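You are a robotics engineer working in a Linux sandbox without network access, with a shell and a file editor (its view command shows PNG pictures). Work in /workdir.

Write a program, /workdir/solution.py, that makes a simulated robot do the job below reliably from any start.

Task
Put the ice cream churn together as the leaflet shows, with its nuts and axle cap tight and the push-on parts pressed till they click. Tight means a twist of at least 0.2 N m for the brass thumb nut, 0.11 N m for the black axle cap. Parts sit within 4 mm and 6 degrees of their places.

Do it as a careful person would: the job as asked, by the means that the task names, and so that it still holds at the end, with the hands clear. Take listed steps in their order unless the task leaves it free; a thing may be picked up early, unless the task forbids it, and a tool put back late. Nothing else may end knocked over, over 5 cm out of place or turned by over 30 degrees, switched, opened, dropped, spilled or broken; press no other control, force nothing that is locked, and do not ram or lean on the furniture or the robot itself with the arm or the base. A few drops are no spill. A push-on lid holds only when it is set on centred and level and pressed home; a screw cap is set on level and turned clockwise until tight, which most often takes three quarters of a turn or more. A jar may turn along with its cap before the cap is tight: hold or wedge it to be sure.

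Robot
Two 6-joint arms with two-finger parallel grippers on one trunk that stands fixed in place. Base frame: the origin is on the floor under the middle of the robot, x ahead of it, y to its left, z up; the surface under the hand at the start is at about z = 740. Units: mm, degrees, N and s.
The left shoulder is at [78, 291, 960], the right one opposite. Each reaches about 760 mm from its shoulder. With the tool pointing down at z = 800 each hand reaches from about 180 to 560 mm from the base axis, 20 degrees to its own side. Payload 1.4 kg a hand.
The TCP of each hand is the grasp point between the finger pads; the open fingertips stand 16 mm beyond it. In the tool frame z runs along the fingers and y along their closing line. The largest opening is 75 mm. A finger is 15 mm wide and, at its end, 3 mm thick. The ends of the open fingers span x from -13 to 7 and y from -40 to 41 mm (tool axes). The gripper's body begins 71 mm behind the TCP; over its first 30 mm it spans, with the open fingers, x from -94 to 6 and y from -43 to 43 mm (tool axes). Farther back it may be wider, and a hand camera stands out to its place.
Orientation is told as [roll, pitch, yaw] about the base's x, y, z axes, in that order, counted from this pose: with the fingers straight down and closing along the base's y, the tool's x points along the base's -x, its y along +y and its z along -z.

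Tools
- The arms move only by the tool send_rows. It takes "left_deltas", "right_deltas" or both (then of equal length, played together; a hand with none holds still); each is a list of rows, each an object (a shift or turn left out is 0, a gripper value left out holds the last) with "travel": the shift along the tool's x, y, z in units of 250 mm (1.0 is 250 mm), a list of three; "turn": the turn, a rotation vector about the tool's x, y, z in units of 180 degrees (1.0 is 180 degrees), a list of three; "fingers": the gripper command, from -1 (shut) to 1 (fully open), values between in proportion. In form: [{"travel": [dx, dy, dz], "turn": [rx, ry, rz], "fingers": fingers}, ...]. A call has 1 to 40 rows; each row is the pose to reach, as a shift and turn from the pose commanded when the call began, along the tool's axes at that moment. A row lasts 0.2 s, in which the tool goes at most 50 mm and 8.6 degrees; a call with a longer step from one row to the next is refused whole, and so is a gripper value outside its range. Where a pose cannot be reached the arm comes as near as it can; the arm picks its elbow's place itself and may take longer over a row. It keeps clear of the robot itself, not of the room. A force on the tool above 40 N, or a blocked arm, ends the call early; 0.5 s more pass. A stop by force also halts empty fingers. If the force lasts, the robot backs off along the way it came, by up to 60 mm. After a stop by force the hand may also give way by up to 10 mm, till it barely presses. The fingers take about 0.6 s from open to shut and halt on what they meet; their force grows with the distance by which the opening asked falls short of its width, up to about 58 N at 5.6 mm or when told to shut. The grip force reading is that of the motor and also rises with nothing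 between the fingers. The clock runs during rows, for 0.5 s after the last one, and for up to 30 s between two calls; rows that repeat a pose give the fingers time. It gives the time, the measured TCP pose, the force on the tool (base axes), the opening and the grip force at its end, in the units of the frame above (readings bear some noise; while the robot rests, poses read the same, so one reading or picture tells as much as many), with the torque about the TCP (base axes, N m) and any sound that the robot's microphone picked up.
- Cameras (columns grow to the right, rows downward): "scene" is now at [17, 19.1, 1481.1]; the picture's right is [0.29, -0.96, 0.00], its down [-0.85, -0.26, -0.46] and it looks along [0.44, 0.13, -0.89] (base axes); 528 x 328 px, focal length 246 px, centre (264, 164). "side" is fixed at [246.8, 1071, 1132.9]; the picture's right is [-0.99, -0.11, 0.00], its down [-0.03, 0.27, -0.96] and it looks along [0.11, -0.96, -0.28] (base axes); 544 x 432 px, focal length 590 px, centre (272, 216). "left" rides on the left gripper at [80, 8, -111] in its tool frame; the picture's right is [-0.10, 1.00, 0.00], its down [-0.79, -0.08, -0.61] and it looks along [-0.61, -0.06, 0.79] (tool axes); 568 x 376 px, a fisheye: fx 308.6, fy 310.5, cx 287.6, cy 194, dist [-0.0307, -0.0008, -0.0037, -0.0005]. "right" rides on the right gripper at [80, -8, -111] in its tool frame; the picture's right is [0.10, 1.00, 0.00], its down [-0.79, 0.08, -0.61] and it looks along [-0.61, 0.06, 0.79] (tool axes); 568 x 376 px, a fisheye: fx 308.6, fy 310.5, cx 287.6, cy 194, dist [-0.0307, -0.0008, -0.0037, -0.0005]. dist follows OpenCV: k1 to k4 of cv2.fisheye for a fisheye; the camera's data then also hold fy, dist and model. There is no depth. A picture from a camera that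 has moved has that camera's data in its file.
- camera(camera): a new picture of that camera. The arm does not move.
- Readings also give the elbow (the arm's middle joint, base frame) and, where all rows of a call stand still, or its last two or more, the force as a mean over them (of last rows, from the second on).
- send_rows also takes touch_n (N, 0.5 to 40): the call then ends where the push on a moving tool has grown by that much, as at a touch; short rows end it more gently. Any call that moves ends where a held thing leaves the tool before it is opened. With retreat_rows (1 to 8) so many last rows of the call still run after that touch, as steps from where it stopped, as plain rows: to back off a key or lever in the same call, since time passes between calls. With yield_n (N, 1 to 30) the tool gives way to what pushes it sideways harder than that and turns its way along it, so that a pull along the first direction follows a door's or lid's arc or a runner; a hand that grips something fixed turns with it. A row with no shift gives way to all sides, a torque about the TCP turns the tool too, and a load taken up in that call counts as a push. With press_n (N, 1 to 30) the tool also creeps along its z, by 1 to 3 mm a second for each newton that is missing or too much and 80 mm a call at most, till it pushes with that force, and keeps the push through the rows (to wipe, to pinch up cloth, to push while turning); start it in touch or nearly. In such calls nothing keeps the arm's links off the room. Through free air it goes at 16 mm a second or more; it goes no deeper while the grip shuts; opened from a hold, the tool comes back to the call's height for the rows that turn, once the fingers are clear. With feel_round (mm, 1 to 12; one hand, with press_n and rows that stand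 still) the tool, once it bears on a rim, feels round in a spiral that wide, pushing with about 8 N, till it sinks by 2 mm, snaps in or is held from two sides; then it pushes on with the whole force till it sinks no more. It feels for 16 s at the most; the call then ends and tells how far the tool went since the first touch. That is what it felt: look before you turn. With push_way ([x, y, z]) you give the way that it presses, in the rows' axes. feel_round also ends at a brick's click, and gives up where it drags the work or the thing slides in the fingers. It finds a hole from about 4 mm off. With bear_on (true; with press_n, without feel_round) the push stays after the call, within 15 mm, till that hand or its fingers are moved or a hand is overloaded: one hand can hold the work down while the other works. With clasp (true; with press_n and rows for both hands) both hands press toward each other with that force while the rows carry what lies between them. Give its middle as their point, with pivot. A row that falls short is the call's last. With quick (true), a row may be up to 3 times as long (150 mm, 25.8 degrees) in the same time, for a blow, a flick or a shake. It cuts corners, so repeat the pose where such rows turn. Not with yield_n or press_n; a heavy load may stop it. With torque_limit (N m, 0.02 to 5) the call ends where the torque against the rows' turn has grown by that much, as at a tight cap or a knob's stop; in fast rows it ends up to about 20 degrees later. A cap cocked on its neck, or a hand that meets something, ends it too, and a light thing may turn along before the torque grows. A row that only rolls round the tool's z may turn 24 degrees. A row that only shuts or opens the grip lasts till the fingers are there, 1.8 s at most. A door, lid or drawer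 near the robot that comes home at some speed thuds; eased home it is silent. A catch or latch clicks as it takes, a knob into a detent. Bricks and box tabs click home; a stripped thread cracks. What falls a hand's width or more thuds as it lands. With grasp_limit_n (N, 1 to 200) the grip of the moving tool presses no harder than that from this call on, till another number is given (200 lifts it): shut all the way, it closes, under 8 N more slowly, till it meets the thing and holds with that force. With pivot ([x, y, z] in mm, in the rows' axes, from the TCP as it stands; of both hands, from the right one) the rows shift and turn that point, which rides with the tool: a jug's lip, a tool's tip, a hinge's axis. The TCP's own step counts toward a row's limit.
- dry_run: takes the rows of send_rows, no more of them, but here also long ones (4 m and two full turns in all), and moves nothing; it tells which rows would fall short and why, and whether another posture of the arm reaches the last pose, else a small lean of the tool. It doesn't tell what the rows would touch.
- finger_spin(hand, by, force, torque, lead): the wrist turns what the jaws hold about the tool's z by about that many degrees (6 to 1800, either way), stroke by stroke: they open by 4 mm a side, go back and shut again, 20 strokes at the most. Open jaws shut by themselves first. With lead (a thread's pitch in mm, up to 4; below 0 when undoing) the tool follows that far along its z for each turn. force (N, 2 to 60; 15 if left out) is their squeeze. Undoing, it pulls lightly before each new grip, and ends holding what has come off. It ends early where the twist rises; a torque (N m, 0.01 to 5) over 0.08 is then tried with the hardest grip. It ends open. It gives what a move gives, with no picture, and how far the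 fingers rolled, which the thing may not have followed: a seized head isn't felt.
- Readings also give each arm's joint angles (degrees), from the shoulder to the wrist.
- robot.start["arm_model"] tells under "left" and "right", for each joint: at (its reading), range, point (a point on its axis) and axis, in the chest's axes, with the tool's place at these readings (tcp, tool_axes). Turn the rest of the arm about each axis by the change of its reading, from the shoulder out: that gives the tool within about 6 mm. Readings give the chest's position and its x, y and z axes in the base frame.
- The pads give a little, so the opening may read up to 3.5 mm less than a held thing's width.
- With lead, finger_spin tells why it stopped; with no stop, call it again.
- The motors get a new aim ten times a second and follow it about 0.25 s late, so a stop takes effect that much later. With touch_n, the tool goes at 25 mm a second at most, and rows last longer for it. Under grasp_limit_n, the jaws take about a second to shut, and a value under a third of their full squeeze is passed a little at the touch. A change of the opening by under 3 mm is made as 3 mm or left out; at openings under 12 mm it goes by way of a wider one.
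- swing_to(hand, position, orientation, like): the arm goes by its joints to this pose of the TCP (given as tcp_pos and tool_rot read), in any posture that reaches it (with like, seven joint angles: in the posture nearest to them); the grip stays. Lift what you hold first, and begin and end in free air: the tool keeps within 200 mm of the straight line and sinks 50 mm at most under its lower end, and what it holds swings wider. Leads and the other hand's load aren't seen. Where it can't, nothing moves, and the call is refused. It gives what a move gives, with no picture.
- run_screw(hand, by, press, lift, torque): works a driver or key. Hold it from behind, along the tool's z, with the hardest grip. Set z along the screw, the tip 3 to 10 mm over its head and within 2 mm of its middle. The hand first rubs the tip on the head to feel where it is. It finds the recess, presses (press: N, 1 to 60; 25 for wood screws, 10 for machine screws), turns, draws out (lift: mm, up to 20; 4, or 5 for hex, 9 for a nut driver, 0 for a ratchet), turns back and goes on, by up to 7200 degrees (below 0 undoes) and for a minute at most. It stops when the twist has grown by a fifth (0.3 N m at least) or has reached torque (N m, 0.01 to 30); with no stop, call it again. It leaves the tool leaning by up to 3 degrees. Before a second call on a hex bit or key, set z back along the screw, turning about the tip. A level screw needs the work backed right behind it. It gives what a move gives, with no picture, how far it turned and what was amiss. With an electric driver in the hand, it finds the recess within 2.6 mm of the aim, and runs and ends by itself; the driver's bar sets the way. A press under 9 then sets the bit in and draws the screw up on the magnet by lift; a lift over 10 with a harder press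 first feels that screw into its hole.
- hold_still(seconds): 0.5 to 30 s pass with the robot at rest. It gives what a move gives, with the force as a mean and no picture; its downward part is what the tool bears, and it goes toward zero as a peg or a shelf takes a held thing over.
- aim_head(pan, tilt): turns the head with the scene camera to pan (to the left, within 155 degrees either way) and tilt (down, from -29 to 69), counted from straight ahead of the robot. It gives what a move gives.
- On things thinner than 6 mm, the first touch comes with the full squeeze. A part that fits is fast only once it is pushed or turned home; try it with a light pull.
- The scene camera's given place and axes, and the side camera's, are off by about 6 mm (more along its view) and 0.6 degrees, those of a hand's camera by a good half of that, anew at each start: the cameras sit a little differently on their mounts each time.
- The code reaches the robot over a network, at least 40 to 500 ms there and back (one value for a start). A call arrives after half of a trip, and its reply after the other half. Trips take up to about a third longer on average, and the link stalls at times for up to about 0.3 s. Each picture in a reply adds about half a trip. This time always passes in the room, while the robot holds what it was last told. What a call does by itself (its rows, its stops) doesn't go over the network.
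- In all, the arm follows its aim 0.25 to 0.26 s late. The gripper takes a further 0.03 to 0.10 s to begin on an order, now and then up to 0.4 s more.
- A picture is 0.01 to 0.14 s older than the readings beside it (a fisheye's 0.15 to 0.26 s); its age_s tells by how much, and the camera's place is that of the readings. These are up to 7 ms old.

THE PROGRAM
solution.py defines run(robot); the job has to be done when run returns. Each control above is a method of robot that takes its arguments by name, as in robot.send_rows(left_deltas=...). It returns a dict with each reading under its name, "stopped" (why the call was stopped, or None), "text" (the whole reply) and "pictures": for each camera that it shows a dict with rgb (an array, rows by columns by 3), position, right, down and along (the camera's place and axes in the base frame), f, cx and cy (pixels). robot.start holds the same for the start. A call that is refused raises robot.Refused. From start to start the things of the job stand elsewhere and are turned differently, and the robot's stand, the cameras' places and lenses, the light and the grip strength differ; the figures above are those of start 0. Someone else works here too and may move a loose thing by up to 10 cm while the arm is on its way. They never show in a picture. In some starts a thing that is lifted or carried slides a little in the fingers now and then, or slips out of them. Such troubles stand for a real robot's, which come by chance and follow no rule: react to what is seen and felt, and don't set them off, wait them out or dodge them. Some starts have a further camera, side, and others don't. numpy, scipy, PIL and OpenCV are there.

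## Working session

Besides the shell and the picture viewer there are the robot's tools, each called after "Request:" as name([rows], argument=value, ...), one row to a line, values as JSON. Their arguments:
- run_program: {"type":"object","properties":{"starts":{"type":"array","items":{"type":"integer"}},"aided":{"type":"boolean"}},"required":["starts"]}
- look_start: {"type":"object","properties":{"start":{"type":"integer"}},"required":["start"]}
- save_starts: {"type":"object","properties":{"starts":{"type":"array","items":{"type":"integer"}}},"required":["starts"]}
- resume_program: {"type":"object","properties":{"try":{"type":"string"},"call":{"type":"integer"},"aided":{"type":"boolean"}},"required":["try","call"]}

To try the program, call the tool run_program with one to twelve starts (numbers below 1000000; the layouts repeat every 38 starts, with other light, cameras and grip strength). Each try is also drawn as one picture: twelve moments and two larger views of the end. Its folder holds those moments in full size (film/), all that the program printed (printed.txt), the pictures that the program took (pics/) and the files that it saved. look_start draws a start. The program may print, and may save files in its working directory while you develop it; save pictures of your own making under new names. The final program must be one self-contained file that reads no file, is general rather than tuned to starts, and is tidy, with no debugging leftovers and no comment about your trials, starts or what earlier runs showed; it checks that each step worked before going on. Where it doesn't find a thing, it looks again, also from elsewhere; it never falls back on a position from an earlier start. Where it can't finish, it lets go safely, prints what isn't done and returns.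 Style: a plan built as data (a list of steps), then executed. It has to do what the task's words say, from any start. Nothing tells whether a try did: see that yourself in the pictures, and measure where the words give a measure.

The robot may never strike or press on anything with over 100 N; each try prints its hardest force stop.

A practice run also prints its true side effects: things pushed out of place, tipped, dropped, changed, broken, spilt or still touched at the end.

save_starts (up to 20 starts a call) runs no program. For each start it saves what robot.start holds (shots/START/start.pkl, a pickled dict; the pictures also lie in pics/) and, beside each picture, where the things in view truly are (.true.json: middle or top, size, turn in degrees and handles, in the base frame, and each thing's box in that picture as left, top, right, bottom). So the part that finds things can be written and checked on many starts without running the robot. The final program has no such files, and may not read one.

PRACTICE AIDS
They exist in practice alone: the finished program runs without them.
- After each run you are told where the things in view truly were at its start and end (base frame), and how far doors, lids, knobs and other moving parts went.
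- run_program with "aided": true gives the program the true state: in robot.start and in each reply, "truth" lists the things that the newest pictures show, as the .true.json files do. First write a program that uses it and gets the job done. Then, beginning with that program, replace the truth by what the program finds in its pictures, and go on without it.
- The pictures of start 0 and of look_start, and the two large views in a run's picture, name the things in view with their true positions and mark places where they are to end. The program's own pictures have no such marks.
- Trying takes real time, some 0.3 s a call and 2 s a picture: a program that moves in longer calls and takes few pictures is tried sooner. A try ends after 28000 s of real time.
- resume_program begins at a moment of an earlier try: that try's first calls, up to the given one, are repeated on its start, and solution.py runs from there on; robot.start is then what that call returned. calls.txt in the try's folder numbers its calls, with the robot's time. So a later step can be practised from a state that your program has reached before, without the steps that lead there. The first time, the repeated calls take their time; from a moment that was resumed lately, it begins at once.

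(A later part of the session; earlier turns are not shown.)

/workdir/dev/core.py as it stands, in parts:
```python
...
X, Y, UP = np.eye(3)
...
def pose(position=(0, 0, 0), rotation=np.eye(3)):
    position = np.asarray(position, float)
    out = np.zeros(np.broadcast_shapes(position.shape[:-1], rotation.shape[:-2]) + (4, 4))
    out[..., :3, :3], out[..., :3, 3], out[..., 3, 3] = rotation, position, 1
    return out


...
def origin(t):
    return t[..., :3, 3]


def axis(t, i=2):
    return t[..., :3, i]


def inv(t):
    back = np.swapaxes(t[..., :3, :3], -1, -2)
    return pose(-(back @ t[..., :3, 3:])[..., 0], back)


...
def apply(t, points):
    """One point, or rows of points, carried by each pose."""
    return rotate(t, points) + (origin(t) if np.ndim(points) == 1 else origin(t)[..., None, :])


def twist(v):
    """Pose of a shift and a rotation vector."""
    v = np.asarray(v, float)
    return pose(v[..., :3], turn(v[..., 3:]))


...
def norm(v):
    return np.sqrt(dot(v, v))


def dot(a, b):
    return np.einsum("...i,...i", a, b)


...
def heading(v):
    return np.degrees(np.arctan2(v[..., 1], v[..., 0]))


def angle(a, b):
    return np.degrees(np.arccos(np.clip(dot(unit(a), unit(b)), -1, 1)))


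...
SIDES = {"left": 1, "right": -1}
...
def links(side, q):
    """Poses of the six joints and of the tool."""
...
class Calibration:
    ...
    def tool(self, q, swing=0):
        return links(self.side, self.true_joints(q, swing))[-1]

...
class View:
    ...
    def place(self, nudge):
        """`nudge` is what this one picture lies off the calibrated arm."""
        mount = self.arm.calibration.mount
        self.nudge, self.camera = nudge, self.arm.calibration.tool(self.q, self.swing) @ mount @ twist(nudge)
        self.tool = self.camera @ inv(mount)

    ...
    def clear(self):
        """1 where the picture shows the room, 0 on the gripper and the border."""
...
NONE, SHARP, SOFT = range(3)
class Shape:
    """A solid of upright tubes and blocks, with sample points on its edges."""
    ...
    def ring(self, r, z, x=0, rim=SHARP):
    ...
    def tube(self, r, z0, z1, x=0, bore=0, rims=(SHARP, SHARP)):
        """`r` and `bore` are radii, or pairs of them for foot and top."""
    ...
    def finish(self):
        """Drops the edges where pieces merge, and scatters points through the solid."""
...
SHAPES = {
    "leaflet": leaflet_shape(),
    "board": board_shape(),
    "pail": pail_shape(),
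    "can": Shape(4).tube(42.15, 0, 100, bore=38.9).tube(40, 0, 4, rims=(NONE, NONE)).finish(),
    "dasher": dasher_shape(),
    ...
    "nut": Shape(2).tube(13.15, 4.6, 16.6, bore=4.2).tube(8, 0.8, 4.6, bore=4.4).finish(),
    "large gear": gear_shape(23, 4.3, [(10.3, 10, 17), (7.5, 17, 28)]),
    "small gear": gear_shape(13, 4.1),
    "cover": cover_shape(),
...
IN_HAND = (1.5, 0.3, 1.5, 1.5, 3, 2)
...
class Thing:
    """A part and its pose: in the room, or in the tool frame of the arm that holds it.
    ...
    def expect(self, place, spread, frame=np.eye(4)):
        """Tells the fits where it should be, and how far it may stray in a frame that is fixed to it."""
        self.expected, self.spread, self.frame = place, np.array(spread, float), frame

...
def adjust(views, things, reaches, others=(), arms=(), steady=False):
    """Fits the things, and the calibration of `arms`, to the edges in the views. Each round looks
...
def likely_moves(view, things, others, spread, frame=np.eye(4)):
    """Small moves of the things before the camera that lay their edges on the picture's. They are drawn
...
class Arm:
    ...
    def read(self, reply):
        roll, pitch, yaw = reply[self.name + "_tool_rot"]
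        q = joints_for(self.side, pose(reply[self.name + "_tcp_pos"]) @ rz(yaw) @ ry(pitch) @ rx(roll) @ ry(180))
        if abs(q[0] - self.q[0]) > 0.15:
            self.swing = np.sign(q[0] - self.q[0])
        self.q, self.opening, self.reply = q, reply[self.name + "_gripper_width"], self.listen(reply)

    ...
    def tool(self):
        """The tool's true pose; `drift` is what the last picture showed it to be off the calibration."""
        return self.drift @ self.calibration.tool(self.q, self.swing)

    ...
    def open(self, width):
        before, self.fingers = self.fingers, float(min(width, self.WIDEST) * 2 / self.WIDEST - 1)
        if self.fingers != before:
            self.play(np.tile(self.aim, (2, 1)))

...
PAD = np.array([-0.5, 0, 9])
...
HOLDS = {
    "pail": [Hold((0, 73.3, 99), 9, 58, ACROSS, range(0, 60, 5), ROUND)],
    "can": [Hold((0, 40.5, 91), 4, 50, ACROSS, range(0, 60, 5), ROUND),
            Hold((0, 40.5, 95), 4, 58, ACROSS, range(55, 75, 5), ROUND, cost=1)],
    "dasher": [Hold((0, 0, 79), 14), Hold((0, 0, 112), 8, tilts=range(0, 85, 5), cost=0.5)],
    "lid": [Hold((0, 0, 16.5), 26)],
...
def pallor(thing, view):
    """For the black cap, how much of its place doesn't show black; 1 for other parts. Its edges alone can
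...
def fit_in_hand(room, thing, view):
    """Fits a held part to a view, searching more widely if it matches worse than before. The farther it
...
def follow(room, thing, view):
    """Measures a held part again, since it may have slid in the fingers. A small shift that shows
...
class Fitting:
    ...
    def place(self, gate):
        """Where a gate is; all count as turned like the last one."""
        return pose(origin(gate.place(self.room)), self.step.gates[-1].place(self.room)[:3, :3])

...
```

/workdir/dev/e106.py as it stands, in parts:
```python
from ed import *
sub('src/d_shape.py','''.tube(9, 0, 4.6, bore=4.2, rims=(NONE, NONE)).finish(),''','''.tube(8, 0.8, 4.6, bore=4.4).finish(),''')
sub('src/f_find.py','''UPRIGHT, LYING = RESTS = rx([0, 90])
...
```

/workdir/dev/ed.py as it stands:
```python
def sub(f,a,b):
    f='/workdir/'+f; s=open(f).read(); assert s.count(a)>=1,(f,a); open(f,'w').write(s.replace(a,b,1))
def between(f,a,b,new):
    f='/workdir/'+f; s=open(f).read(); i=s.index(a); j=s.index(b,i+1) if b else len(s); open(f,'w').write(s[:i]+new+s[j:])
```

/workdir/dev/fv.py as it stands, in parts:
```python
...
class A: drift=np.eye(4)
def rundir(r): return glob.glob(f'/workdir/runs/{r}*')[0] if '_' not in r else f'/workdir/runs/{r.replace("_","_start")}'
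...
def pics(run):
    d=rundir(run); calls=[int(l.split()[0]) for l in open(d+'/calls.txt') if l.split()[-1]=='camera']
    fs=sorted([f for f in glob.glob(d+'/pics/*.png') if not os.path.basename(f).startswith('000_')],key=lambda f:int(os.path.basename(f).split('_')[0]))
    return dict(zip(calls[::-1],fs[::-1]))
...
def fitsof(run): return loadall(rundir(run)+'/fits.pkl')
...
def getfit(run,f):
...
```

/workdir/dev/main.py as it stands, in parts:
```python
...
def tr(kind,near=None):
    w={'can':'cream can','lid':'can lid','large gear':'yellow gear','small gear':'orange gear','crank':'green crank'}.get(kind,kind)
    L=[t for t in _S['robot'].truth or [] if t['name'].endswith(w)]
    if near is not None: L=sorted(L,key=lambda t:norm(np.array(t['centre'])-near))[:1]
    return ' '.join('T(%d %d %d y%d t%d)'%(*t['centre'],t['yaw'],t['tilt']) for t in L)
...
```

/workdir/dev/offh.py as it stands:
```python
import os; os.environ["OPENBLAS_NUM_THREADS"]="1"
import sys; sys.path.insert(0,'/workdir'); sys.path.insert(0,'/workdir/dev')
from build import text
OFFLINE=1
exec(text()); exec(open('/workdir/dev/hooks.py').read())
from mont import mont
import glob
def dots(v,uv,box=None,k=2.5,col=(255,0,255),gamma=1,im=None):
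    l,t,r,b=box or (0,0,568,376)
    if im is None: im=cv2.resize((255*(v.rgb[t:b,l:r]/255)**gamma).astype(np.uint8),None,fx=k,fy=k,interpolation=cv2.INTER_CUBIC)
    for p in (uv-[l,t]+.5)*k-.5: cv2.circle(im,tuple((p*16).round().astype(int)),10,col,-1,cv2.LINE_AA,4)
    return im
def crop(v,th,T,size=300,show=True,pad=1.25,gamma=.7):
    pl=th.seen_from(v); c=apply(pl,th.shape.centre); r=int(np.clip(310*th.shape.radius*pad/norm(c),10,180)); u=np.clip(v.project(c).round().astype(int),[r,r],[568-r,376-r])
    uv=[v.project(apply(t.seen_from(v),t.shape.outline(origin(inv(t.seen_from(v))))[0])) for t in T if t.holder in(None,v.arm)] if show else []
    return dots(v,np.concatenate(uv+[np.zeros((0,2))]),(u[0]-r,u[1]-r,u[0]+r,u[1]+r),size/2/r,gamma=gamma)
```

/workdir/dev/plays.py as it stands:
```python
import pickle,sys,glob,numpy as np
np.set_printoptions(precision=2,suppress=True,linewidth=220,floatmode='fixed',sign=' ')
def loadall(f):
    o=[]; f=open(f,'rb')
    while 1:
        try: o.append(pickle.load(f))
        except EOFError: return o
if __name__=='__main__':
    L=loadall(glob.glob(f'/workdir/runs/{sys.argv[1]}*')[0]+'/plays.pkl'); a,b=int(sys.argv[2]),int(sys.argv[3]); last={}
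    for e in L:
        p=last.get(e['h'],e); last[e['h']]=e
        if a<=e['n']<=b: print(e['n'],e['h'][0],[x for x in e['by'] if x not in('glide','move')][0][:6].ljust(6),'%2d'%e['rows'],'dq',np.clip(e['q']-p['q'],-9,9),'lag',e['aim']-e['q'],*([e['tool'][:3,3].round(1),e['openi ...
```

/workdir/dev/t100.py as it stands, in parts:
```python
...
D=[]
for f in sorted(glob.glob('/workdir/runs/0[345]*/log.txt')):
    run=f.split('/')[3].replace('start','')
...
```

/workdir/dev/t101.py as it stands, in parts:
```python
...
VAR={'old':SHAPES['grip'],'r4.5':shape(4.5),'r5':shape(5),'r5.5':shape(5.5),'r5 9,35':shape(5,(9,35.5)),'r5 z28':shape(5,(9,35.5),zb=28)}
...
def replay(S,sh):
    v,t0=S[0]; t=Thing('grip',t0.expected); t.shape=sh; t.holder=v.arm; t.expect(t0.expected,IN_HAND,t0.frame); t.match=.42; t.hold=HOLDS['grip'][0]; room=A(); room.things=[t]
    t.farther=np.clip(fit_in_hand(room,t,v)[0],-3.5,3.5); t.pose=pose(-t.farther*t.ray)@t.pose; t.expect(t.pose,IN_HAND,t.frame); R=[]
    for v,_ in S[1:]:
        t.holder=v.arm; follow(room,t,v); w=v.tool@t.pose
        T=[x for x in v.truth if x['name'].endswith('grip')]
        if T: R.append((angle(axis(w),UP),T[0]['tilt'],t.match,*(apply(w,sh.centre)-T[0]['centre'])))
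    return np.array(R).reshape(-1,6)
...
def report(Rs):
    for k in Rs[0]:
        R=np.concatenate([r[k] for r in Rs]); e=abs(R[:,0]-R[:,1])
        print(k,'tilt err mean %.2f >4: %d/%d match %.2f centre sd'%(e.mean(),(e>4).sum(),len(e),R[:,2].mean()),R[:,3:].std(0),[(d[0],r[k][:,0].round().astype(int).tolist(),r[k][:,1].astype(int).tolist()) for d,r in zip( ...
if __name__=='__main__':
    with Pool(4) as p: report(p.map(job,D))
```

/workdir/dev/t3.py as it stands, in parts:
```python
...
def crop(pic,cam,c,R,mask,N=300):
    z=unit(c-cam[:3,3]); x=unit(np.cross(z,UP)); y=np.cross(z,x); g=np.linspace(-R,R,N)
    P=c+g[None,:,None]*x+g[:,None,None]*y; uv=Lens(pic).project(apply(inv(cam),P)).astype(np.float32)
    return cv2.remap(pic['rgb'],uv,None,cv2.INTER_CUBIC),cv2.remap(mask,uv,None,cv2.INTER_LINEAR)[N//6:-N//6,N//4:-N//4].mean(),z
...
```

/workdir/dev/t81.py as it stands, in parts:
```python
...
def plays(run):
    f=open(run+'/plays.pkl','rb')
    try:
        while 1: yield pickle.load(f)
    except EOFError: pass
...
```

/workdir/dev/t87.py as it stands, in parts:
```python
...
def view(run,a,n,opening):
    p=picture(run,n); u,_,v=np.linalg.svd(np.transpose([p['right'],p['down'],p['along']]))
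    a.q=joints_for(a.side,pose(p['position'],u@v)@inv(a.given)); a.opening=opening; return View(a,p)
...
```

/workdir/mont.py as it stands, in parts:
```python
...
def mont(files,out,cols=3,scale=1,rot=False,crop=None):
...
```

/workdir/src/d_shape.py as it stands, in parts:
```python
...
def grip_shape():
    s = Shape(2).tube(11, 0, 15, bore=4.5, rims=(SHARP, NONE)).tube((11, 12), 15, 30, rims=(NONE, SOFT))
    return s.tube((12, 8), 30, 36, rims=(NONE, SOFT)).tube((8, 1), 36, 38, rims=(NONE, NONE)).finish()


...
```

```bash
cd /workdir/dev && cat > t102.py <<'EOF'
from t101 import *
ims=[]; C=[]
for run,seq in D:
    if len(seq)>1:
        V,T=getfit(run,seq[1][1]); t=[t for t in T if t.fit][0]; C.append((angle(axis(t.pose),-t.ray),run,V[0],t))
C.sort(key=lambda c:-c[0]); print([(round(c[0]),c[1]) for c in C[:12]])
for a,run,v,t in C[:4]+[c for c in C if c[1] in('055_270','040_207')]:
    t.shape=VAR['r5 9,35']; t.expect(t.pose,(3,1,3,2,8,2),t.frame)
    if run=='055_270': t.pose=t.pose@t.frame@twist([5.9,-.1,6,1,21,1.6])@inv(t.frame)
    adjust([v],[t],(3,2,1.5,1.5),steady=True)
    ims+=[crop(v,t,[t],330,s,1.1) for s in (0,1)]
mont(ims[:12],'/workdir/v/a.png',4)
EOF
python3 t102.py
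```

```text
[(58, '040_207'), (54, '045_129'), (54, '038_91'), (40, '038_116'), (33, '036_22'), (27, '037_71'), (27, '052_232'), (21, '052_227'), (20, '055_265'), (19, '052_234'), (18, '037_70'), (16, '038_77')]
```

View /workdir/v/a.png

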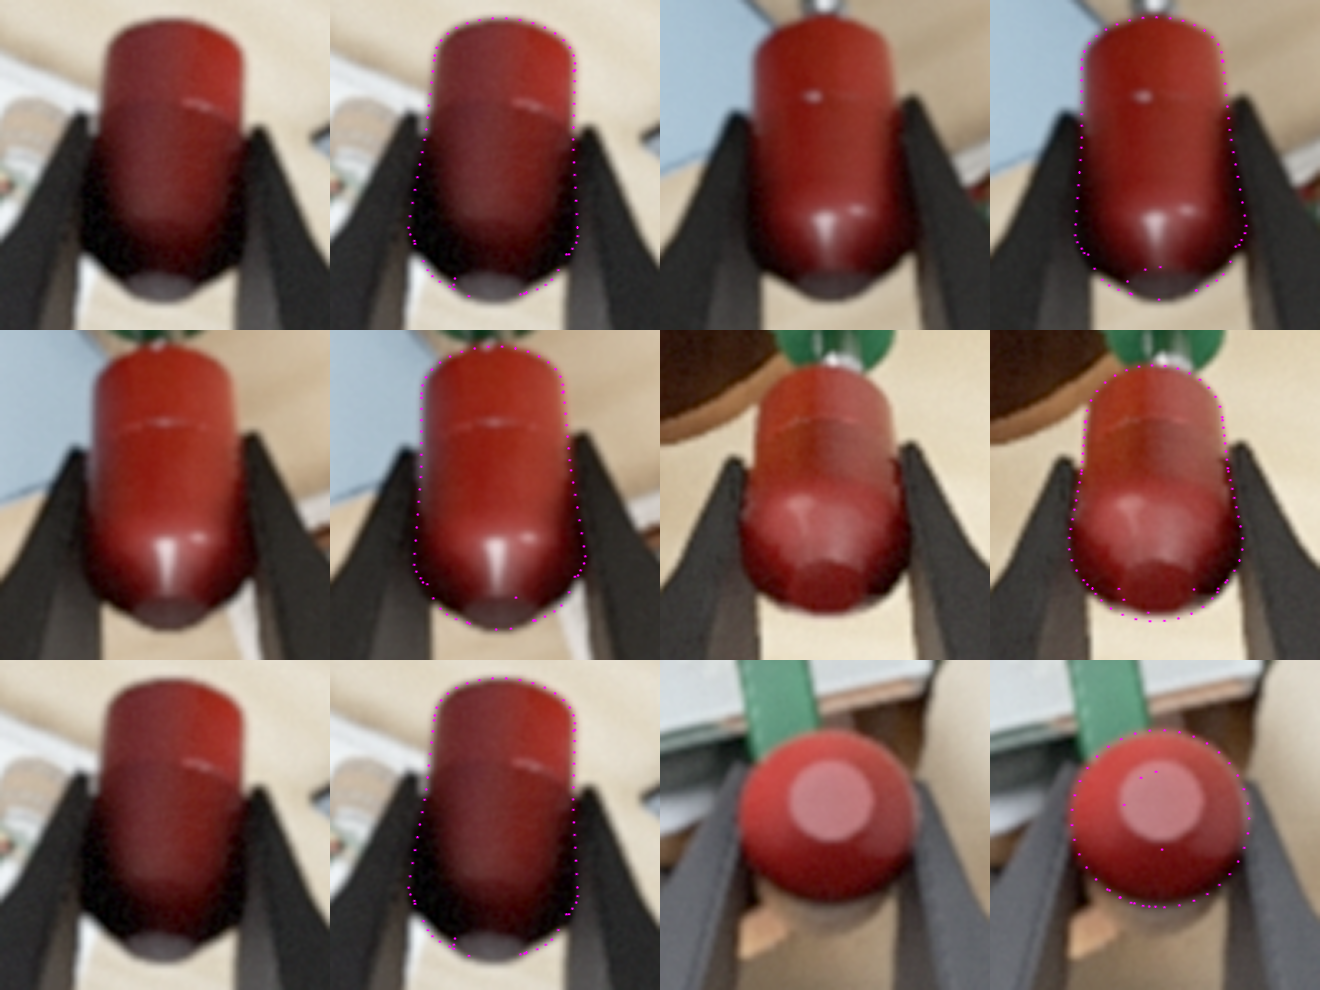

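```bash
cd /workdir/dev && cat > t103.py <<'EOF'
from t101 import *
import t101
def shape(r=5,mid=(8,36),zb=30):
    s=Shape(2).tube(11,0,15,bore=4.5,rims=(SHARP,NONE)).tube((11,12),15,zb,rims=(NONE,SOFT))
    return s.tube((12,mid[0]),zb,mid[1],rims=(NONE,SOFT)).tube((mid[0],r),mid[1],38,rims=(NONE,NONE)).finish().ring(r,38)
V={'old':SHAPES['grip']}
for a in [(5,(8,36),30),(5,(9,35.5),30),(4.7,(9,35.5),30),(5.3,(9,35.5),30),(5,(10,34),30),(5,(10,34),28),(5,(9,35),29),(5,(10,35),28),(5,(10.5,33),26),(5,(8.5,34.5),31),(5,(8.5,34),30)]: V[str(a)]=shape(*a)
if __name__=='__main__':
    VAR.clear(); VAR.update(V)
    with Pool(2) as p: report(p.map(job,D))
EOF
time timeout 570 python3 t103.py
```

```text
old tilt err mean 1.92 >4: 21/161 match 0.43 centre sd [ 1.0  1.2  1.2] [('036_3', [16, 7], [8, 2]), ('037_67', [1, 6], [1, 1]), ('040_207', [0, 1, 1, 2], [9, 9, 8, 8]), ('045_131', [2, 1], [7, 7]), ('052_226', [2, 2], [9, 8]), ('055_265', [1, 7], [1, 1]), ('055_270', [2, 3, 3, 4], [20, 18, 22, 20])]
(5, (8, 36), 30) tilt err mean 0.97 >4: 4/161 match 0.42 centre sd [ 1.0  1.1  1.4] [('055_270', [3, 12, 23, 21], [20, 18, 22, 20])]
(5, (9, 35.5), 30) tilt err mean 0.99 >4: 4/161 match 0.42 centre sd [ 1.0  1.1  1.4] [('055_270', [3, 12, 23, 21], [20, 18, 22, 20])]
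(4.7, (9, 35.5), 30) tilt err mean 1.25 >4: 9/161 match 0.37 centre sd [ 1.0  1.1  1.7] [('055_270', [14, 12, 16, 14], [20, 18, 22, 20])]
(5.3, (9, 35.5), 30) tilt err mean 1.35 >4: 9/161 match 0.41 centre sd [ 1.0  1.1  1.3] [('055_270', [1, 2, 3, 4], [20, 18, 22, 20])]
(5, (10, 34), 30) tilt err mean 0.97 >4: 4/161 match 0.42 centre sd [ 1.0  1.1  1.4] [('055_270', [3, 12, 23, 21], [20, 18, 22, 20])]
(5, (10, 34), 28) tilt err mean 1.21 >4: 9/161 match 0.42 centre sd [ 0.9  1.2  1.5] [('040_207', [2, 2, 1, 1], [9, 9, 8, 8]), ('055_270', [14, 12, 16, 14], [20, 18, 22, 20])]
(5, (9, 35), 29) tilt err mean 1.03 >4: 7/161 match 0.42 centre sd [ 0.9  1.2  1.4] [('040_207', [2, 2, 1, 1], [9, 9, 8, 8]), ('055_270', [14, 12, 23, 21], [20, 18, 22, 20])]
(5, (10, 35), 28) tilt err mean 1.12 >4: 6/161 match 0.42 centre sd [ 0.9  1.1  1.4] [('052_226', [3, 8], [9, 8]), ('055_270', [14, 12, 23, 21], [20, 18, 22, 20])]
(5, (10.5, 33), 26) tilt err mean 1.51 >4: 10/161 match 0.43 centre sd [ 1.0  1.3  1.4] [('040_207', [2, 2, 1, 1], [9, 9, 8, 8]), ('055_270', [14, 12, 16, 14], [20, 18, 22, 20])]
(5, (8.5, 34.5), 31) tilt err mean 1.26 >4: 8/161 match 0.41 centre sd [ 1.2  1.4  1.4] [('037_67', [1, 6], [1, 1]), ('055_265', [1, 6], [1, 1]), ('055_270', [4, 3, 1, 4], [20, 18, 22, 20])]
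(5, (8.5, 34), 30) tilt err mean 0.90 >4: 4/161 match 0.41 centre sd [ 1.0  1.1  1.4] [('055_270', [3, 12, 23, 21], [20, 18, 22, 20])]
real	0m30.146s
user	0m56.383s
sys	0m0.768s
```

```bash
cd /workdir/dev && cat > e119.py <<'EOF'
from ed import *
sub('src/d_shape.py','''    return s.tube((12, 8), 30, 36, rims=(NONE, SOFT)).tube((8, 1), 36, 38, rims=(NONE, NONE)).finish()
''','''    return s.tube((12, 9), 30, 35, rims=(NONE, SOFT)).tube((9, 5), 35, 38, rims=(NONE, NONE)).finish().ring(5, 38)
''')
EOF
python3 e119.py; cat > t104.py <<'EOF'
from t101 import *
import offh
old=Shape(2).tube(11,0,15,bore=4.5,rims=(SHARP,NONE)).tube((11,12),15,30,rims=(NONE,SOFT)).tube((12,8),30,36,rims=(NONE,SOFT)).tube((8,1),36,38,rims=(NONE,NONE)).finish()
VAR.clear(); VAR.update(old=old,new=SHAPES['grip'])
def job2(a):
    run=a[0]; out=[]
    for f in fitsof(run):
        if f['by']=='inspect' and [t for t in f['things'] if t['fit']][0]['kind']=='grip':
            row=[]
            for sh in VAR.values():
                V,T=getfit(run,f); t=[t for t in T if t.fit][0]; t.shape=sh
                tr=[x for v in V for x in v.truth if x['name'].endswith('grip')]
                if not V or not tr: break
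                adjust(V,[t],(2,1.5,1.5),T); row+=[t.match,*(t.middle-tr[-1]['centre']),angle(axis(t.pose),UP)-tr[-1]['tilt']]
            if row and norm(np.array(row[1:4]))<20: out.append(row)
    fitsof.cache_clear(); return out
if __name__=='__main__':
    with Pool(2) as p:
        report(p.map(job,D)); R=np.array(sum(p.map(job2,D),[])); np.set_printoptions(precision=2)
        print(len(R)); print(R.mean(0)); print(R.std(0)); print(R.min(0))
EOF
time timeout 570 python3 t104.py; sed -n '/^def put_down/,/^def draw_near/p' ../src/k_handle.py
```

```text
old tilt err mean 1.92 >4: 21/161 match 0.43 centre sd [ 1.0  1.2  1.2] [('036_3', [16, 7], [8, 2]), ('037_67', [1, 6], [1, 1]), ('040_207', [0, 1, 1, 2], [9, 9, 8, 8]), ('045_131', [2, 1], [7, 7]), ('052_226', [2, 2], [9, 8]), ('055_265', [1, 7], [1, 1]), ('055_270', [2, 3, 3, 4], [20, 18, 22, 20])]
new tilt err mean 0.96 >4: 4/161 match 0.42 centre sd [ 1.0  1.1  1.4] [('055_270', [3, 12, 23, 21], [20, 18, 22, 20])]
133
[ 0.44 -0.56 -0.98  0.47  0.08  0.42 -0.50 -0.93  0.42  0.08]
[ 0.07  1.62  1.55  1.57  2.51  0.07  1.67  1.67  1.49  2.39]
[ 0.27 -3.61 -5.70 -4.51 -9.93  0.28 -3.57 -6.03 -4.69 -9.86]
def put_down(room, arm, ends):
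    """Sets the held part on the table. One that has slipped in the fingers is lowered till it is felt to stand."""
    thing = arm.held
    end = ends[easiest(room, arm, ends, 22)]
    room.go(arm, arm.joints(at(z=22) @ end @ inv(thing.pose)), rest=3)
    if firm := thing.hold.met(arm.opening):
        follow(room, thing, arm.look())
    for tool in at(z=[0] if firm else np.arange(10, -SLIP - 1, -7)) @ end @ inv(thing.pose):
        arm.slide(tool, 0.1)
        if origin(arm.tool - tool)[2] > 8:
            break
    arm.bear(1.5)
    release(room, arm)


def set_aside(room, arm):
    """Stands the held part on a free spot, or else puts it back, lets it go just over a spot or lays it down."""
    def on_spots(rest, more):
        return (pose(free_spots(room, thing, more))[:, None] @ resting(thing.kind, rz(ROUND) @ rest)).reshape(-1, 4, 4)

    thing = arm.held
    upright = on_spots(UPRIGHT, 60)
    for ends in on_spots(UPRIGHT, 0), upright, thing.home[None], at(z=10) @ upright, on_spots(LYING, 60):
        with contextlib.suppress(Trouble):
            if len(ends) and arm.held:
                put_down(room, arm, ends)
    if arm.held:
        raise Trouble(f"there is no place for the {thing.kind}")


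def fetch(room, thing, step):
    """Takes a part in a grasp that can set it on its seat, by way of the table if need be.
    Where it has been moved, other parts may have been moved too."""
    seats = step.seats(room)
    for _ in range(6):
        grasp, middle = plan_move(room, thing, seats, step.rise, room.arms), thing.middle
        arm = grasp.arm or min(room.arms, key=lambda arm: norm(arm.base - middle[:2]))
        views = inspect(room, arm, thing, arm.joints(thing.pose @ grasp.tool) if grasp.arm else arm.q)
        loose = [other for other in room.things if other.kind in HOLDS and not other.mounted]
        if not views:
            if thing not in survey_again(room, loose):
                raise Trouble(f"the {thing.kind} is nowhere to be seen")
        elif norm(thing.middle - middle) > 25 and len(loose) > 1:
            survey_again(room, [other for other in loose if other is not thing])
        elif (grasp := plan_move(room, thing, seats, step.rise, [arm])).arm:
            pick(room, thing, grasp, views)
            if grasp.ends is seats:
                return
            put_down(room, arm, grasp.ends)
    raise Trouble(f"no hand can take the {thing.kind} to its place")


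def draw_near(room):
real	0m19.638s
user	0m35.325s
sys	0m1.129s
```

```bash
cd /workdir/dev && cat > t105.py <<'EOF'
from fv import *
import re,pickle,offh
from multiprocessing import Pool
np.set_printoptions(precision=1,suppress=True,linewidth=200)
base=offh.fit_in_hand
def variant(spreads):
  def fit(room, thing, view):
    mount, usual, pale, found = view.arm.calibration.mount, thing.match, pallor(thing, view), []
    for spread in spreads:
        start = thing.pose
        for move in likely_moves(view, [thing], room.things, spread, inv(mount) @ pose(PAD)):
            thing.pose = mount @ move @ inv(mount) @ start
            adjust([view], [thing], (3, 2, 1.5), room.things, steady=True)
            slid = norm(origin((thing.pose - thing.expected) @ thing.frame))
            trust = 0.92 ** min(len(found),3) * np.exp(-(slid / 14) ** 2) * (pallor(thing, view) < 1.3 * pale + 0.005)
            found.append((thing.match * trust, thing.match, thing.pose))
        _, thing.match, thing.pose = max(found, key=lambda fit: fit[0])
        if spread is IN_HAND and (thing.match > 0.7 * usual or pale < 0.02):
            break
    off = thing.middle - apply(thing.expected, thing.shape.centre)
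    return dot(off, thing.ray), norm(np.cross(off, thing.ray))
  return fit
W=(6,.3,6,2,12,2)
VAR={'base':base,'ww':variant([IN_HAND,W,W]),'wn':variant([IN_HAND,W,(3,.3,3,1,12,1)])}
def replay(S):
    v,t0=S[0]; t=Thing(t0.kind,t0.expected); t.holder=v.arm; t.expect(t0.expected,IN_HAND,t0.frame); t.match=.45; t.hold=A(); t.hold.met=lambda o:True; room=A(); room.things=[t]
    t.farther=np.clip(offh.fit_in_hand(room,t,v)[0],-3.5,3.5); t.pose=pose(-t.farther*t.ray)@t.pose; t.expect(t.pose,IN_HAND,t.frame); R=[]
    w_={'can':'cream can','lid':'can lid','large gear':'yellow gear','small gear':'orange gear','crank':'green crank'}.get(t.kind,t.kind)
    for v,_ in S[1:]:
        t.holder=v.arm; follow(room,t,v); w=v.tool@t.pose; c=apply(w,t.shape.centre)
        T=sorted([x for x in v.truth if x['name'].endswith(w_)],key=lambda x:norm(x['centre']-c))
        if T and norm(T[0]['centre']-c)<30: R.append((angle(axis(w),UP),T[0]['tilt'],t.match,*(c-T[0]['centre'])))
    return np.array(R).reshape(-1,6)
def job(f):
    run=f.split('/')[3].replace('start',''); out=[]
    if int(run[:3])<36 or int(run[:3]) in (46,47): return out
    L=open(f).read().split('\n')
    for i,l in enumerate(L):
        if '== fit ' not in l: continue
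        n0=int(l.split()[0]); n1=next(int(x.split()[0]) for x in L[i:] if 'release' in x or 'trouble' in x or 'END' in x or 'snap' in x)
        F=[f for f in fitsof(run) if n0-3<=f['views'][0]['n']<=n1]; S=[]
        for n in sorted({f['views'][0]['n'] for f in F if f['by']=='fit_in_hand'})[:5]:
            if n not in pics(run): break
            V,T=getfit(run,[f for f in F if f['views'][0]['n']==n and f['by']=='fit_in_hand'][0]); v=V[0]
            v.place([f for f in F if f['views'][0]['n']==n][-1]['views'][0]['nudge']); S.append((v,[t for t in T if t.fit][0]))
        if len(S)>1 and S[0][0].n<n0 and S[0][0].truth:
            r={}
            for k,fn in VAR.items(): offh.fit_in_hand=fn; r[k]=replay(S)
            out.append((run,S[0][1].kind,r))
    fitsof.cache_clear(); return out
if __name__=='__main__':
    with Pool(2) as p: O=sum(p.map(job,sorted(glob.glob('/workdir/runs/0[345]*/log.txt')),1),[])
    pickle.dump(O,open('t105.pkl','wb'))
    for kind in HOLDS:
        for k in VAR:
            Q=[(run,r[k]) for run,kd,r in O if kd==kind and len(r[k])]
            if not Q: continue
            R=np.concatenate([r for _,r in Q]); e=abs(R[:,0]-R[:,1]); mid=np.median(R[:,3:],0)
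            print(kind,k,'tilt %.2f >4: %d/%d m %.2f sd'%(e.mean(),(e>4).sum(),len(e),R[:,2].mean()),R[:,3:].std(0),[run for run,r in Q if abs(r[:,0]-r[:,1]).max()>7 or norm(r[:,3:]-mid).max()>6])
EOF
time timeout 575 python3 t105.py
```

```text
can base tilt 0.28 >4: 0/296 m 0.54 sd [ 1.1  1.1  0.9] []
can ww tilt 0.28 >4: 0/296 m 0.54 sd [ 1.1  1.1  0.9] []
can wn tilt 0.28 >4: 0/296 m 0.54 sd [ 1.1  1.1  0.9] []
dasher base tilt 0.61 >4: 6/298 m 0.37 sd [ 1.1  1.0  0.8] ['055_265']
dasher ww tilt 0.61 >4: 6/298 m 0.37 sd [ 1.1  1.0  0.8] ['055_265']
dasher wn tilt 0.77 >4: 8/298 m 0.37 sd [ 1.1  1.0  0.8] ['037_64', '055_265']
lid base tilt 0.45 >4: 0/296 m 0.57 sd [ 1.0  0.9  0.6] []
lid ww tilt 0.45 >4: 0/296 m 0.57 sd [ 1.0  0.9  0.6] []
lid wn tilt 0.45 >4: 0/296 m 0.57 sd [ 1.0  0.9  0.6] []
bridge base tilt 0.35 >4: 0/234 m 0.52 sd [ 0.9  0.9  0.7] []
bridge ww tilt 0.35 >4: 0/234 m 0.52 sd [ 0.9  0.9  0.7] []
bridge wn tilt 0.35 >4: 0/234 m 0.52 sd [ 0.9  0.9  0.7] []
nut base tilt 2.04 >4: 11/462 m 0.43 sd [ 1.1  1.0  1.0] ['036_61', '045_124']
nut ww tilt 2.04 >4: 11/462 m 0.43 sd [ 1.1  1.0  1.0] ['036_61', '045_124']
nut wn tilt 2.04 >4: 11/462 m 0.43 sd [ 1.1  1.0  1.0] ['036_61', '045_124']
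large gear base tilt 0.57 >4: 0/225 m 0.42 sd [ 1.1  1.2  0.8] []
large gear ww tilt 0.57 >4: 0/225 m 0.42 sd [ 1.1  1.2  0.8] []
large gear wn tilt 0.57 >4: 0/225 m 0.42 sd [ 1.1  1.2  0.8] []
small gear base tilt 0.69 >4: 0/173 m 0.39 sd [ 1.2  1.0  0.7] []
small gear ww tilt 0.69 >4: 0/173 m 0.39 sd [ 1.2  1.0  0.7] []
small gear wn tilt 0.69 >4: 0/173 m 0.39 sd [ 1.2  1.0  0.7] []
cover base tilt 0.46 >4: 1/205 m 0.46 sd [ 1.3  1.3  1.1] ['045_120']
cover ww tilt 0.46 >4: 1/205 m 0.46 sd [ 1.3  1.3  1.1] ['045_120']
cover wn tilt 0.41 >4: 0/205 m 0.46 sd [ 1.3  1.3  0.8] []
crank base tilt 0.67 >4: 0/148 m 0.41 sd [ 0.9  0.9  0.9] []
crank ww tilt 0.67 >4: 0/148 m 0.41 sd [ 0.9  0.9  0.9] []
crank wn tilt 0.67 >4: 0/148 m 0.41 sd [ 0.9  0.9  0.9] []
cap base tilt 0.99 >4: 2/229 m 0.42 sd [ 0.9  1.1  0.8] ['037_88']
cap ww tilt 0.99 >4: 2/229 m 0.42 sd [ 0.9  1.1  0.8] ['037_88']
cap wn tilt 0.99 >4: 2/229 m 0.42 sd [ 0.9  1.1  0.8] ['037_88']
grip base tilt 0.96 >4: 4/161 m 0.42 sd [ 1.0  1.1  1.4] ['055_270']
grip ww tilt 0.96 >4: 4/161 m 0.42 sd [ 1.0  1.1  1.4] ['055_270']
grip wn tilt 0.96 >4: 4/161 m 0.42 sd [ 1.0  1.1  1.4] ['055_270']
real	3m1.573s
user	5m38.791s
sys	0m9.934s
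```

```bash
cd /workdir/dev && cat > t106.py <<'EOF'
from fv import *
np.set_printoptions(precision=1,suppress=True,linewidth=200)
run='055_264'; seen={}
for f in fitsof(run):
    for v in f['views']:
        if 845<v['n']<1030: seen[v['n']]=[(t['name'][-5:],t['yaw']) for t in v['truth'] if t['name'].endswith(('green crank','yellow gear','axle cap'))]
for n in sorted(seen)[:24]: print(n,seen[n])
for e in loadall(rundir(run)+'/plays.pkl'):
    if 886<=e['n']<=911 or 958<=e['n']<=976: print(e['n'],e['h'],e['by'][1:4],apply(e['tool'],PAD),round(heading(axis(e['tool'],0))),e['opening'])
EOF
python3 t106.py; grep -n "^def crank_shape" -A8 ../src/d_shape.py; grep -n '"crank"\|"cap"' ../src/d_shape.py
```

```text
847 [(' gear', -119.0), ('crank', -125.0), ('e cap', 31.0)]
849 [(' gear', -119.0), ('crank', -125.0), ('e cap', 31.0)]
852 [(' gear', -119.0), ('crank', -125.0), ('e cap', 31.0)]
854 [(' gear', -119.0), ('crank', -125.0), ('e cap', 31.0)]
856 [(' gear', -119.0), ('crank', -125.0), ('e cap', 31.0)]
859 [(' gear', -119.0), ('crank', -125.0), ('e cap', 31.0)]
863 [(' gear', -119.0), ('crank', -125.0), ('e cap', 32.0)]
868 [(' gear', -119.0), ('crank', -125.0), ('e cap', -72.0)]
878 [(' gear', -119.0), ('crank', -125.0), ('e cap', -72.0)]
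888 [(' gear', -119.0), ('crank', -125.0), ('e cap', -71.0)]
896 [(' gear', -119.0), ('crank', -125.0), ('e cap', -71.0)]
935 [(' gear', -119.0), ('crank', -125.0), ('e cap', 117.0)]
977 [(' gear', 135.0), ('crank', 129.0), ('e cap', -72.0)]
979 [(' gear', 135.0), ('crank', 129.0), ('e cap', -72.0)]
981 [(' gear', 135.0), ('crank', 129.0), ('e cap', -72.0)]
985 [(' gear', 135.0), ('crank', 129.0), ('e cap', -72.0)]
987 [(' gear', 135.0), ('crank', 129.0), ('e cap', -72.0)]
989 [(' gear', 135.0), ('crank', 129.0), ('e cap', -72.0)]
992 [(' gear', 135.0), ('crank', 129.0), ('e cap', -72.0)]
997 [(' gear', 135.0), ('crank', 129.0), ('e cap', -72.0)]
1000 [(' gear', 135.0), ('crank', 129.0), ('e cap', -72.0)]
1008 [(' gear', 135.0), ('crank', 129.0), ('e cap', -72.0)]
1011 [(' gear', 135.0), ('crank', 129.0), ('e cap', -72.0)]
1013 [(' gear', 135.0), ('crank', 129.0), ('e cap', -72.0)]
886 right ['lead', 'poke', 'g'] [ 369.9   39.5  926.3] -21 22.5
887 right ['bear', 'g', 'poke'] [ 369.5   39.6  926.1] -21 22.5
889 right ['relax', 'release', 'g'] [ 369.5   40.3  926.5] -20 22.5
890 right ['release', 'g', 'run'] [ 369.6   40.3  926.5] -20 34.5
891 right ['lead', 'rise', 'release'] [ 368.2   40.9  964.3] -20 34.5
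893 right ['lead', 'move', 'go'] [ 185.2 -437.2 1007.0] 136 34.5
894 left ['run', 'g', 'carry_out'] [  181.4   421.4  1004.3] -138 37.8
895 left ['lead', 'move', 'go'] [ 370.2   40.7  947.5] -140 37.8
897 left ['lead', 'slide', 'run'] [ 368.2   40.1  925.5] -140 37.8
898 left ['lead', 'move', 'settle'] [ 370.5   38.1  922.9] -140 37.8
899 left ['lead', 'move', 'settle'] [ 368.5   40.3  926.4] -140 37.8
900 left ['grip', 'stroke', 'g'] [ 368.8   39.1  926.2] -140 22.8
902 left ['turn', 'stroke', 'g'] [ 370.6   40.1  925.0] 40 22.8
903 left ['relax', 'run', 'g'] [ 370.8   39.8  925.0] 40 22.8
904 left ['run', 'g', 'carry_out'] [ 370.8   39.8  925.0] 40 37.8
906 left ['lead', 'run', 'g'] [ 365.3   36.8  924.3] -141 37.8
907 left ['grip', 'stroke', 'g'] [ 366.1   36.9  924.6] -141 23.1
909 left ['turn', 'stroke', 'g'] [ 373.1   42.6  923.5] 41 22.8
910 left ['relax', 'run', 'g'] [ 373.5   42.4  923.5] 41 22.8
911 left ['run', 'g', 'carry_out'] [ 373.5   42.3  923.5] 41 37.8
958 left ['turn', 'stroke', 'g'] [ 370.9   42.0  920.0] 59 22.5
959 left ['turn', 'stroke', 'g'] [ 371.2   41.7  920.1] 50 22.5
960 left ['turn', 'stroke', 'g'] [ 372.1   41.8  920.0] 41 22.5
961 left ['relax', 'run', 'g'] [ 372.4   42.0  919.9] 42 22.5
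962 left ['run', 'g', 'carry_out'] [ 372.6   41.6  920.2] 42 37.5
964 left ['lead', 'run', 'g'] [ 366.1   36.8  921.0] -141 37.5
965 left ['grip', 'stroke', 'g'] [ 366.4   37.4  921.4] -140 22.5
966 left ['turn', 'stroke', 'g'] [ 366.1   37.0  919.5] -143 22.5
967 left ['turn', 'stroke', 'g'] [ 365.8   36.7  919.6] -146 22.5
968 left ['turn', 'stroke', 'g'] [ 365.9   37.1  919.5] -149 22.5
969 left ['turn', 'stroke', 'g'] [ 365.4   37.5  919.4] -151 22.5
970 left ['turn', 'stroke', 'g'] [ 365.1   37.4  919.3] -153 22.5
971 left ['turn', 'stroke', 'g'] [ 365.2   37.5  919.4] -155 22.8
972 left ['relax', 'release', 'g'] [ 365.0   36.7  921.2] -155 22.8
973 left ['release', 'g', 'run'] [ 365.2   37.5  920.9] -155 34.8
974 left ['lead', 'rise', 'release'] [ 366.2   35.3  959.9] -155 34.8
975 left ['seek_out', 'inspect_churn', 'g'] [ 366.7   35.1  960.0] -155 74.7
976 left ['lead', 'move', 'go'] [ 425.1   48.3  957.3] -105 74.7
164:def crank_shape():
165-    s = Shape(2.5).tube(14, 0, 10, bore=8.3).block((10, 55), (-6.6, 6.6), (0, 9.5)).tube(11, 0, 9.5, 60)
166-    return s.tube(3.8, 9.5, 24, 60, rims=(SHARP, NONE)).finish()
167-
168-
169-def grip_shape():
170-    s = Shape(2).tube(11, 0, 15, bore=4.5, rims=(SHARP, NONE)).tube((11, 12), 15, 30, rims=(NONE, SOFT))
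171-    return s.tube((12, 9), 30, 35, rims=(NONE, SOFT)).tube((9, 5), 35, 38, rims=(NONE, NONE)).finish().ring(5, 38)
172-
201:    "crank": crank_shape(),
203:    "cap": Shape(2).tube(11.8, 0, 11.8, rims=(SOFT, SOFT)).tube((11.8, 4), 11.8, 15.5, rims=(NONE, SOFT)).finish(),
```

```bash
cd /workdir/dev && for s in 260 261 262 263 265 266 267 268 269 271; do echo $s $(grep -E " swing| crank check|trouble" ../runs/055_start$s/log.txt | awk '$1>900' | sed -E 's/ +/ /g; s/T\(.*//; s/\[.car.*//' | awk '{$2=""; print}' ); done; cat > t107.py <<'EOF'
from fv import *
np.set_printoptions(precision=1,suppress=True,linewidth=200)
for s in 260,261,262,263,265,266,267,268,269,271,264:
    print(s,[round(float(norm((apply(links(SIDES[e['h']],e['aim'])[-1],PAD)-apply(links(SIDES[e['h']],e['q'])[-1],PAD))[:2]))) for e in loadall(rundir(f'055_{s}')+'/plays.pkl') if 'swing_back' in e['by']])
for f in fitsof('055_264'):
    if f['by']=='locate_churn' and f['views'][0]['n']>1040:
        print(f['views'][-1]['n'],[(t['kind'],origin(t['pose']),round(heading(axis(t['pose'],0))+90),round(t['match'],2)) for t in f['things'] if t['kind'] in('crank','grip')],[t['yaw'] for t in f['views'][-1]['truth'] if t['name']=='green crank'])
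EOF
python3 t107.py
```

```text
260 970 swing [ -0.8 12.9 -13.6] 984 swing [ 0.8 -1. -13.5] 994 crank check [ 1.1 -2.2 -13.8] 1001 swing [ 1.1 -2.3 -13.8] 1005 swing [ 1.2 -0.1 -13.8] 1015 crank check [ 0.7 -1. -13.4]
261 1055 swing [ -0.1 -3.1 -13.3] 1062 swing [ 1.1 -0.2 -12.4] 1072 crank check [ 0.8 -0.4 -14. ] 1080 swing [ 0.7 -0.3 -14. ] 1080 swing [ 0.7 -0.3 -14. ] 1090 crank check [ 0.9 -0.7 -13.8]
262 1024 swing [ -2.1 -16.3 -14.9] 1030 swing [ -1. 0.1 -14.5] 1040 crank check [ 0.8 -0.5 -13.6] 1046 swing [ 0.3 -0.2 -13.6] 1046 swing [ 0.3 -0.2 -13.6] 1057 crank check [ 0.5 -0.7 -13.3]
263 1007 swing [ 0.7 -9.3 -15.7] 1011 swing [ 1.4 0.1 -15.7] 1021 crank check [ 0. 0.8 -13.7] 1028 swing [ 0.2 0.9 -13.7] 1029 swing [ 0.1 0.4 -13.7] 1041 crank check [ 0.6 -0.3 -13.2]
265 977 !! trouble the right arm was stopped: stopped in row 4 (right hand): the held thing left the tool; the commanded pose is now the measured one ['pick', 'lift', 'rise', 'lead', 'glide', '_logplay', 'play'] 979 !! trouble the grip sits badly in the fingers ['run', 'persist', 'recover', 'free_hands', 'set_aside', 'put_down', 'easiest'] 979 !! trouble the grip sits badly in the fingers ['run', 'persist', 'recover', 'free_hands', 'set_aside', 'put_down', 'easiest'] 1029 !! trouble the fingers did not get to the grip ['persist', 'carry_out', 'fetch', 'pick', 'take_hold'] 1133 swing [ 1.9 -7.5 -15.7] 1139 swing [ 3.7 0.1 -15.2] 1149 crank check [ 0.7 -2.9 -13.9] 1159 swing [ 1.6 -2.6 -13.9] 1164 swing [ 1.7 -0.5 -13.8] 1174 crank check [ 1.3 -0.7 -13.9]
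266 1092 swing [ -1.1 -17.9 -15.2] 1099 swing [ 1.1 -0.5 -14.7] 1109 crank check [ 1.3 1.1 -13.8] 1114 swing [ 1.8 0.6 -13.8] 1114 swing [ 1.8 0.6 -13.8] 1124 crank check [ 0.9 1.8 -13.9]
267 1007 swing [ 0.5 -11.7 -15.6] 1014 swing [ 1.5 0.6 -15.1] 1024 crank check [ 0.9 0.3 -13.8] 1033 swing [ 1.3 0.5 -13.8] 1033 swing [ 1.3 0.5 -13.8] 1043 crank check [ 0.7 0.8 -13.4]
268 1018 swing [ 0. 14.2 -17.2] 1023 swing [ 2.5 0.7 -17.1] 1033 crank check [ 1.3 0.9 -13.7] 1039 swing [ 1.1 0.8 -13.7] 1039 swing [ 1.1 0.8 -13.7] 1049 crank check [ 1.1 1.5 -13.5]
269 928 swing [ 2. 4.8 -15.5] 934 swing [ -0.1 0.7 -15.1] 944 crank check [ 1.2 1.4 -14.1] 953 swing [ 2.7 1.4 -14.1] 956 swing [ 3.2 0.6 -14.3] 966 crank check [ 1.1 1. -13.1]
271 1080 swing [ 1. -3.8 -14.7] 1086 swing [ 0.3 -0.3 -14.1] 1096 crank check [ 1.2 -1.2 -12.5] 1103 swing [ 1.2 -1.2 -12.5] 1104 swing [ 1.2 -0.6 -12.6] 1114 crank check [ 0.2 -1. -12.7]
260 [1, 2, 4, 5, 7, 8, 8, 7, 5, 4, 3, 2, 2, 2, 4, 5, 6, 6]
261 [0, 2, 3, 4, 5, 5, 5]
262 [3, 4, 4, 5, 5, 4]
263 [5, 7, 7, 6, 1]
265 [3, 5, 6, 6, 7, 6, 2, 3, 3, 4, 4]
266 [3, 3, 3, 3, 2, 2, 3]
267 [3, 5, 8, 9, 9, 9, 8]
268 [4, 6, 8, 7, 7]
269 [2, 4, 5, 5, 6, 6, 3, 4, 4]
271 [2, 4, 5, 6, 6, 6, 1]
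264 [5, 8, 11, 13, 16, 18, 19, 20, 20, 21, 22, 25, 26, 27]
1060 [('crank', array([ 368.3,   39.6,  899.9]), 123, 0.38), ('grip', array([ 399.6,   59.5,  910.3]), 161, 0.17)] [123.0]
1060 [('crank', array([ 368.1,   39.2,  899.9]), 123, 0.43), ('grip', array([ 399.7,   58.8,  910.6]), 161, 0.14)] [123.0]
1083 [('crank', array([ 367.9,   40.2,  899.8]), 110, 0.4), ('grip', array([ 400.1,   60.1,  909.6]), 161, 0.01)] [110.0]
1083 [('crank', array([ 368.0,   40.4,  899.7]), 111, 0.42), ('grip', array([ 402.1,   59.6,  909.6]), 161, 0.05)] [110.0]
1089 [('crank', array([ 368.1,   40.3,  899.4]), 111, 0.48), ('grip', array([ 402.1,   60.0,  909.2]), 161, 0.07)] [110.0]
1089 [('crank', array([ 368.1,   40.4,  899.3]), 111, 0.42), ('grip', array([ 401.8,   60.5,  909.1]), 161, 0.09)] [110.0]
1106 [('crank', array([ 368.2,   40.5,  899.6]), 98, 0.38), ('grip', array([ 402.1,   60.9,  909.3]), 161, 0.02)] [97.0]
1106 [('crank', array([ 368.2,   40.4,  899.7]), 98, 0.36), ('grip', array([ 402.6,   61.2,  909.5]), 161, 0.02)] [97.0]
1114 [('crank', array([ 367.9,   40.3,  899.9]), 98, 0.32), ('grip', array([ 402.8,   61.1,  909.6]), 161, 0.03)] [97.0]
1114 [('crank', array([ 367.8,   40.2,  900.1]), 98, 0.32), ('grip', array([ 403.9,   61.8,  909.3]), 161, 0.03)] [97.0]
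1130 [('crank', array([ 368.0,   40.1,  899.7]), 98, 0.38), ('grip', array([ 403.9,   61.8,  909.3]), 161, 0.09)] [97.0]
1130 [('crank', array([ 368.1,   40.1,  899.4]), 98, 0.36), ('grip', array([ 403.6,   61.8,  909.4]), 161, 0.08)] [97.0]
1136 [('crank', array([ 368.2,   39.8,  899.3]), 98, 0.4), ('grip', array([ 403.2,   61.8,  909.1]), 161, 0.01)] [97.0]
1136 [('crank', array([ 368.2,   39.7,  899.3]), 98, 0.37), ('grip', array([ 402.9,   61.4,  909.2]), 161, 0.01)] [97.0]
1154 [('crank', array([ 367.7,   40.0,  899.5]), 112, 0.43), ('grip', array([ 401.9,   61.3,  909.3]), 161, 0.04)] [111.0]
1154 [('crank', array([ 367.6,   40.1,  899.7]), 112, 0.43), ('grip', array([ 401.1,   61.0,  909.3]), 161, 0.06)] [111.0]
1160 [('crank', array([ 368.7,   40.6,  899.6]), 112, 0.52), ('grip', array([ 402.1,   61.5,  908.8]), 161, 0.02)] [111.0]
1160 [('crank', array([ 368.8,   40.7,  899.6]), 112, 0.47), ('grip', array([ 402.0,   61.7,  908.5]), 161, 0.04)] [111.0]
1177 [('crank', array([ 368.4,   40.3,  899.3]), 119, 0.45), ('grip', array([ 401.8,   61.0,  908.7]), 161, 0.04)] [119.0]
1177 [('crank', array([ 368.3,   40.2,  899.4]), 119, 0.43), ('grip', array([ 402.0,   60.1,  909.3]), 161, 0.05)] [119.0]
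1184 [('crank', array([ 368.2,   39.9,  899.4]), 119, 0.49), ('grip', array([ 401.9,   60.1,  909.3]), 161, 0.06)] [119.0]
1184 [('crank', array([ 368.1,   39.8,  899.3]), 119, 0.49), ('grip', array([ 402.2,   60.2,  908.9]), 161, 0.05)] [119.0]
```

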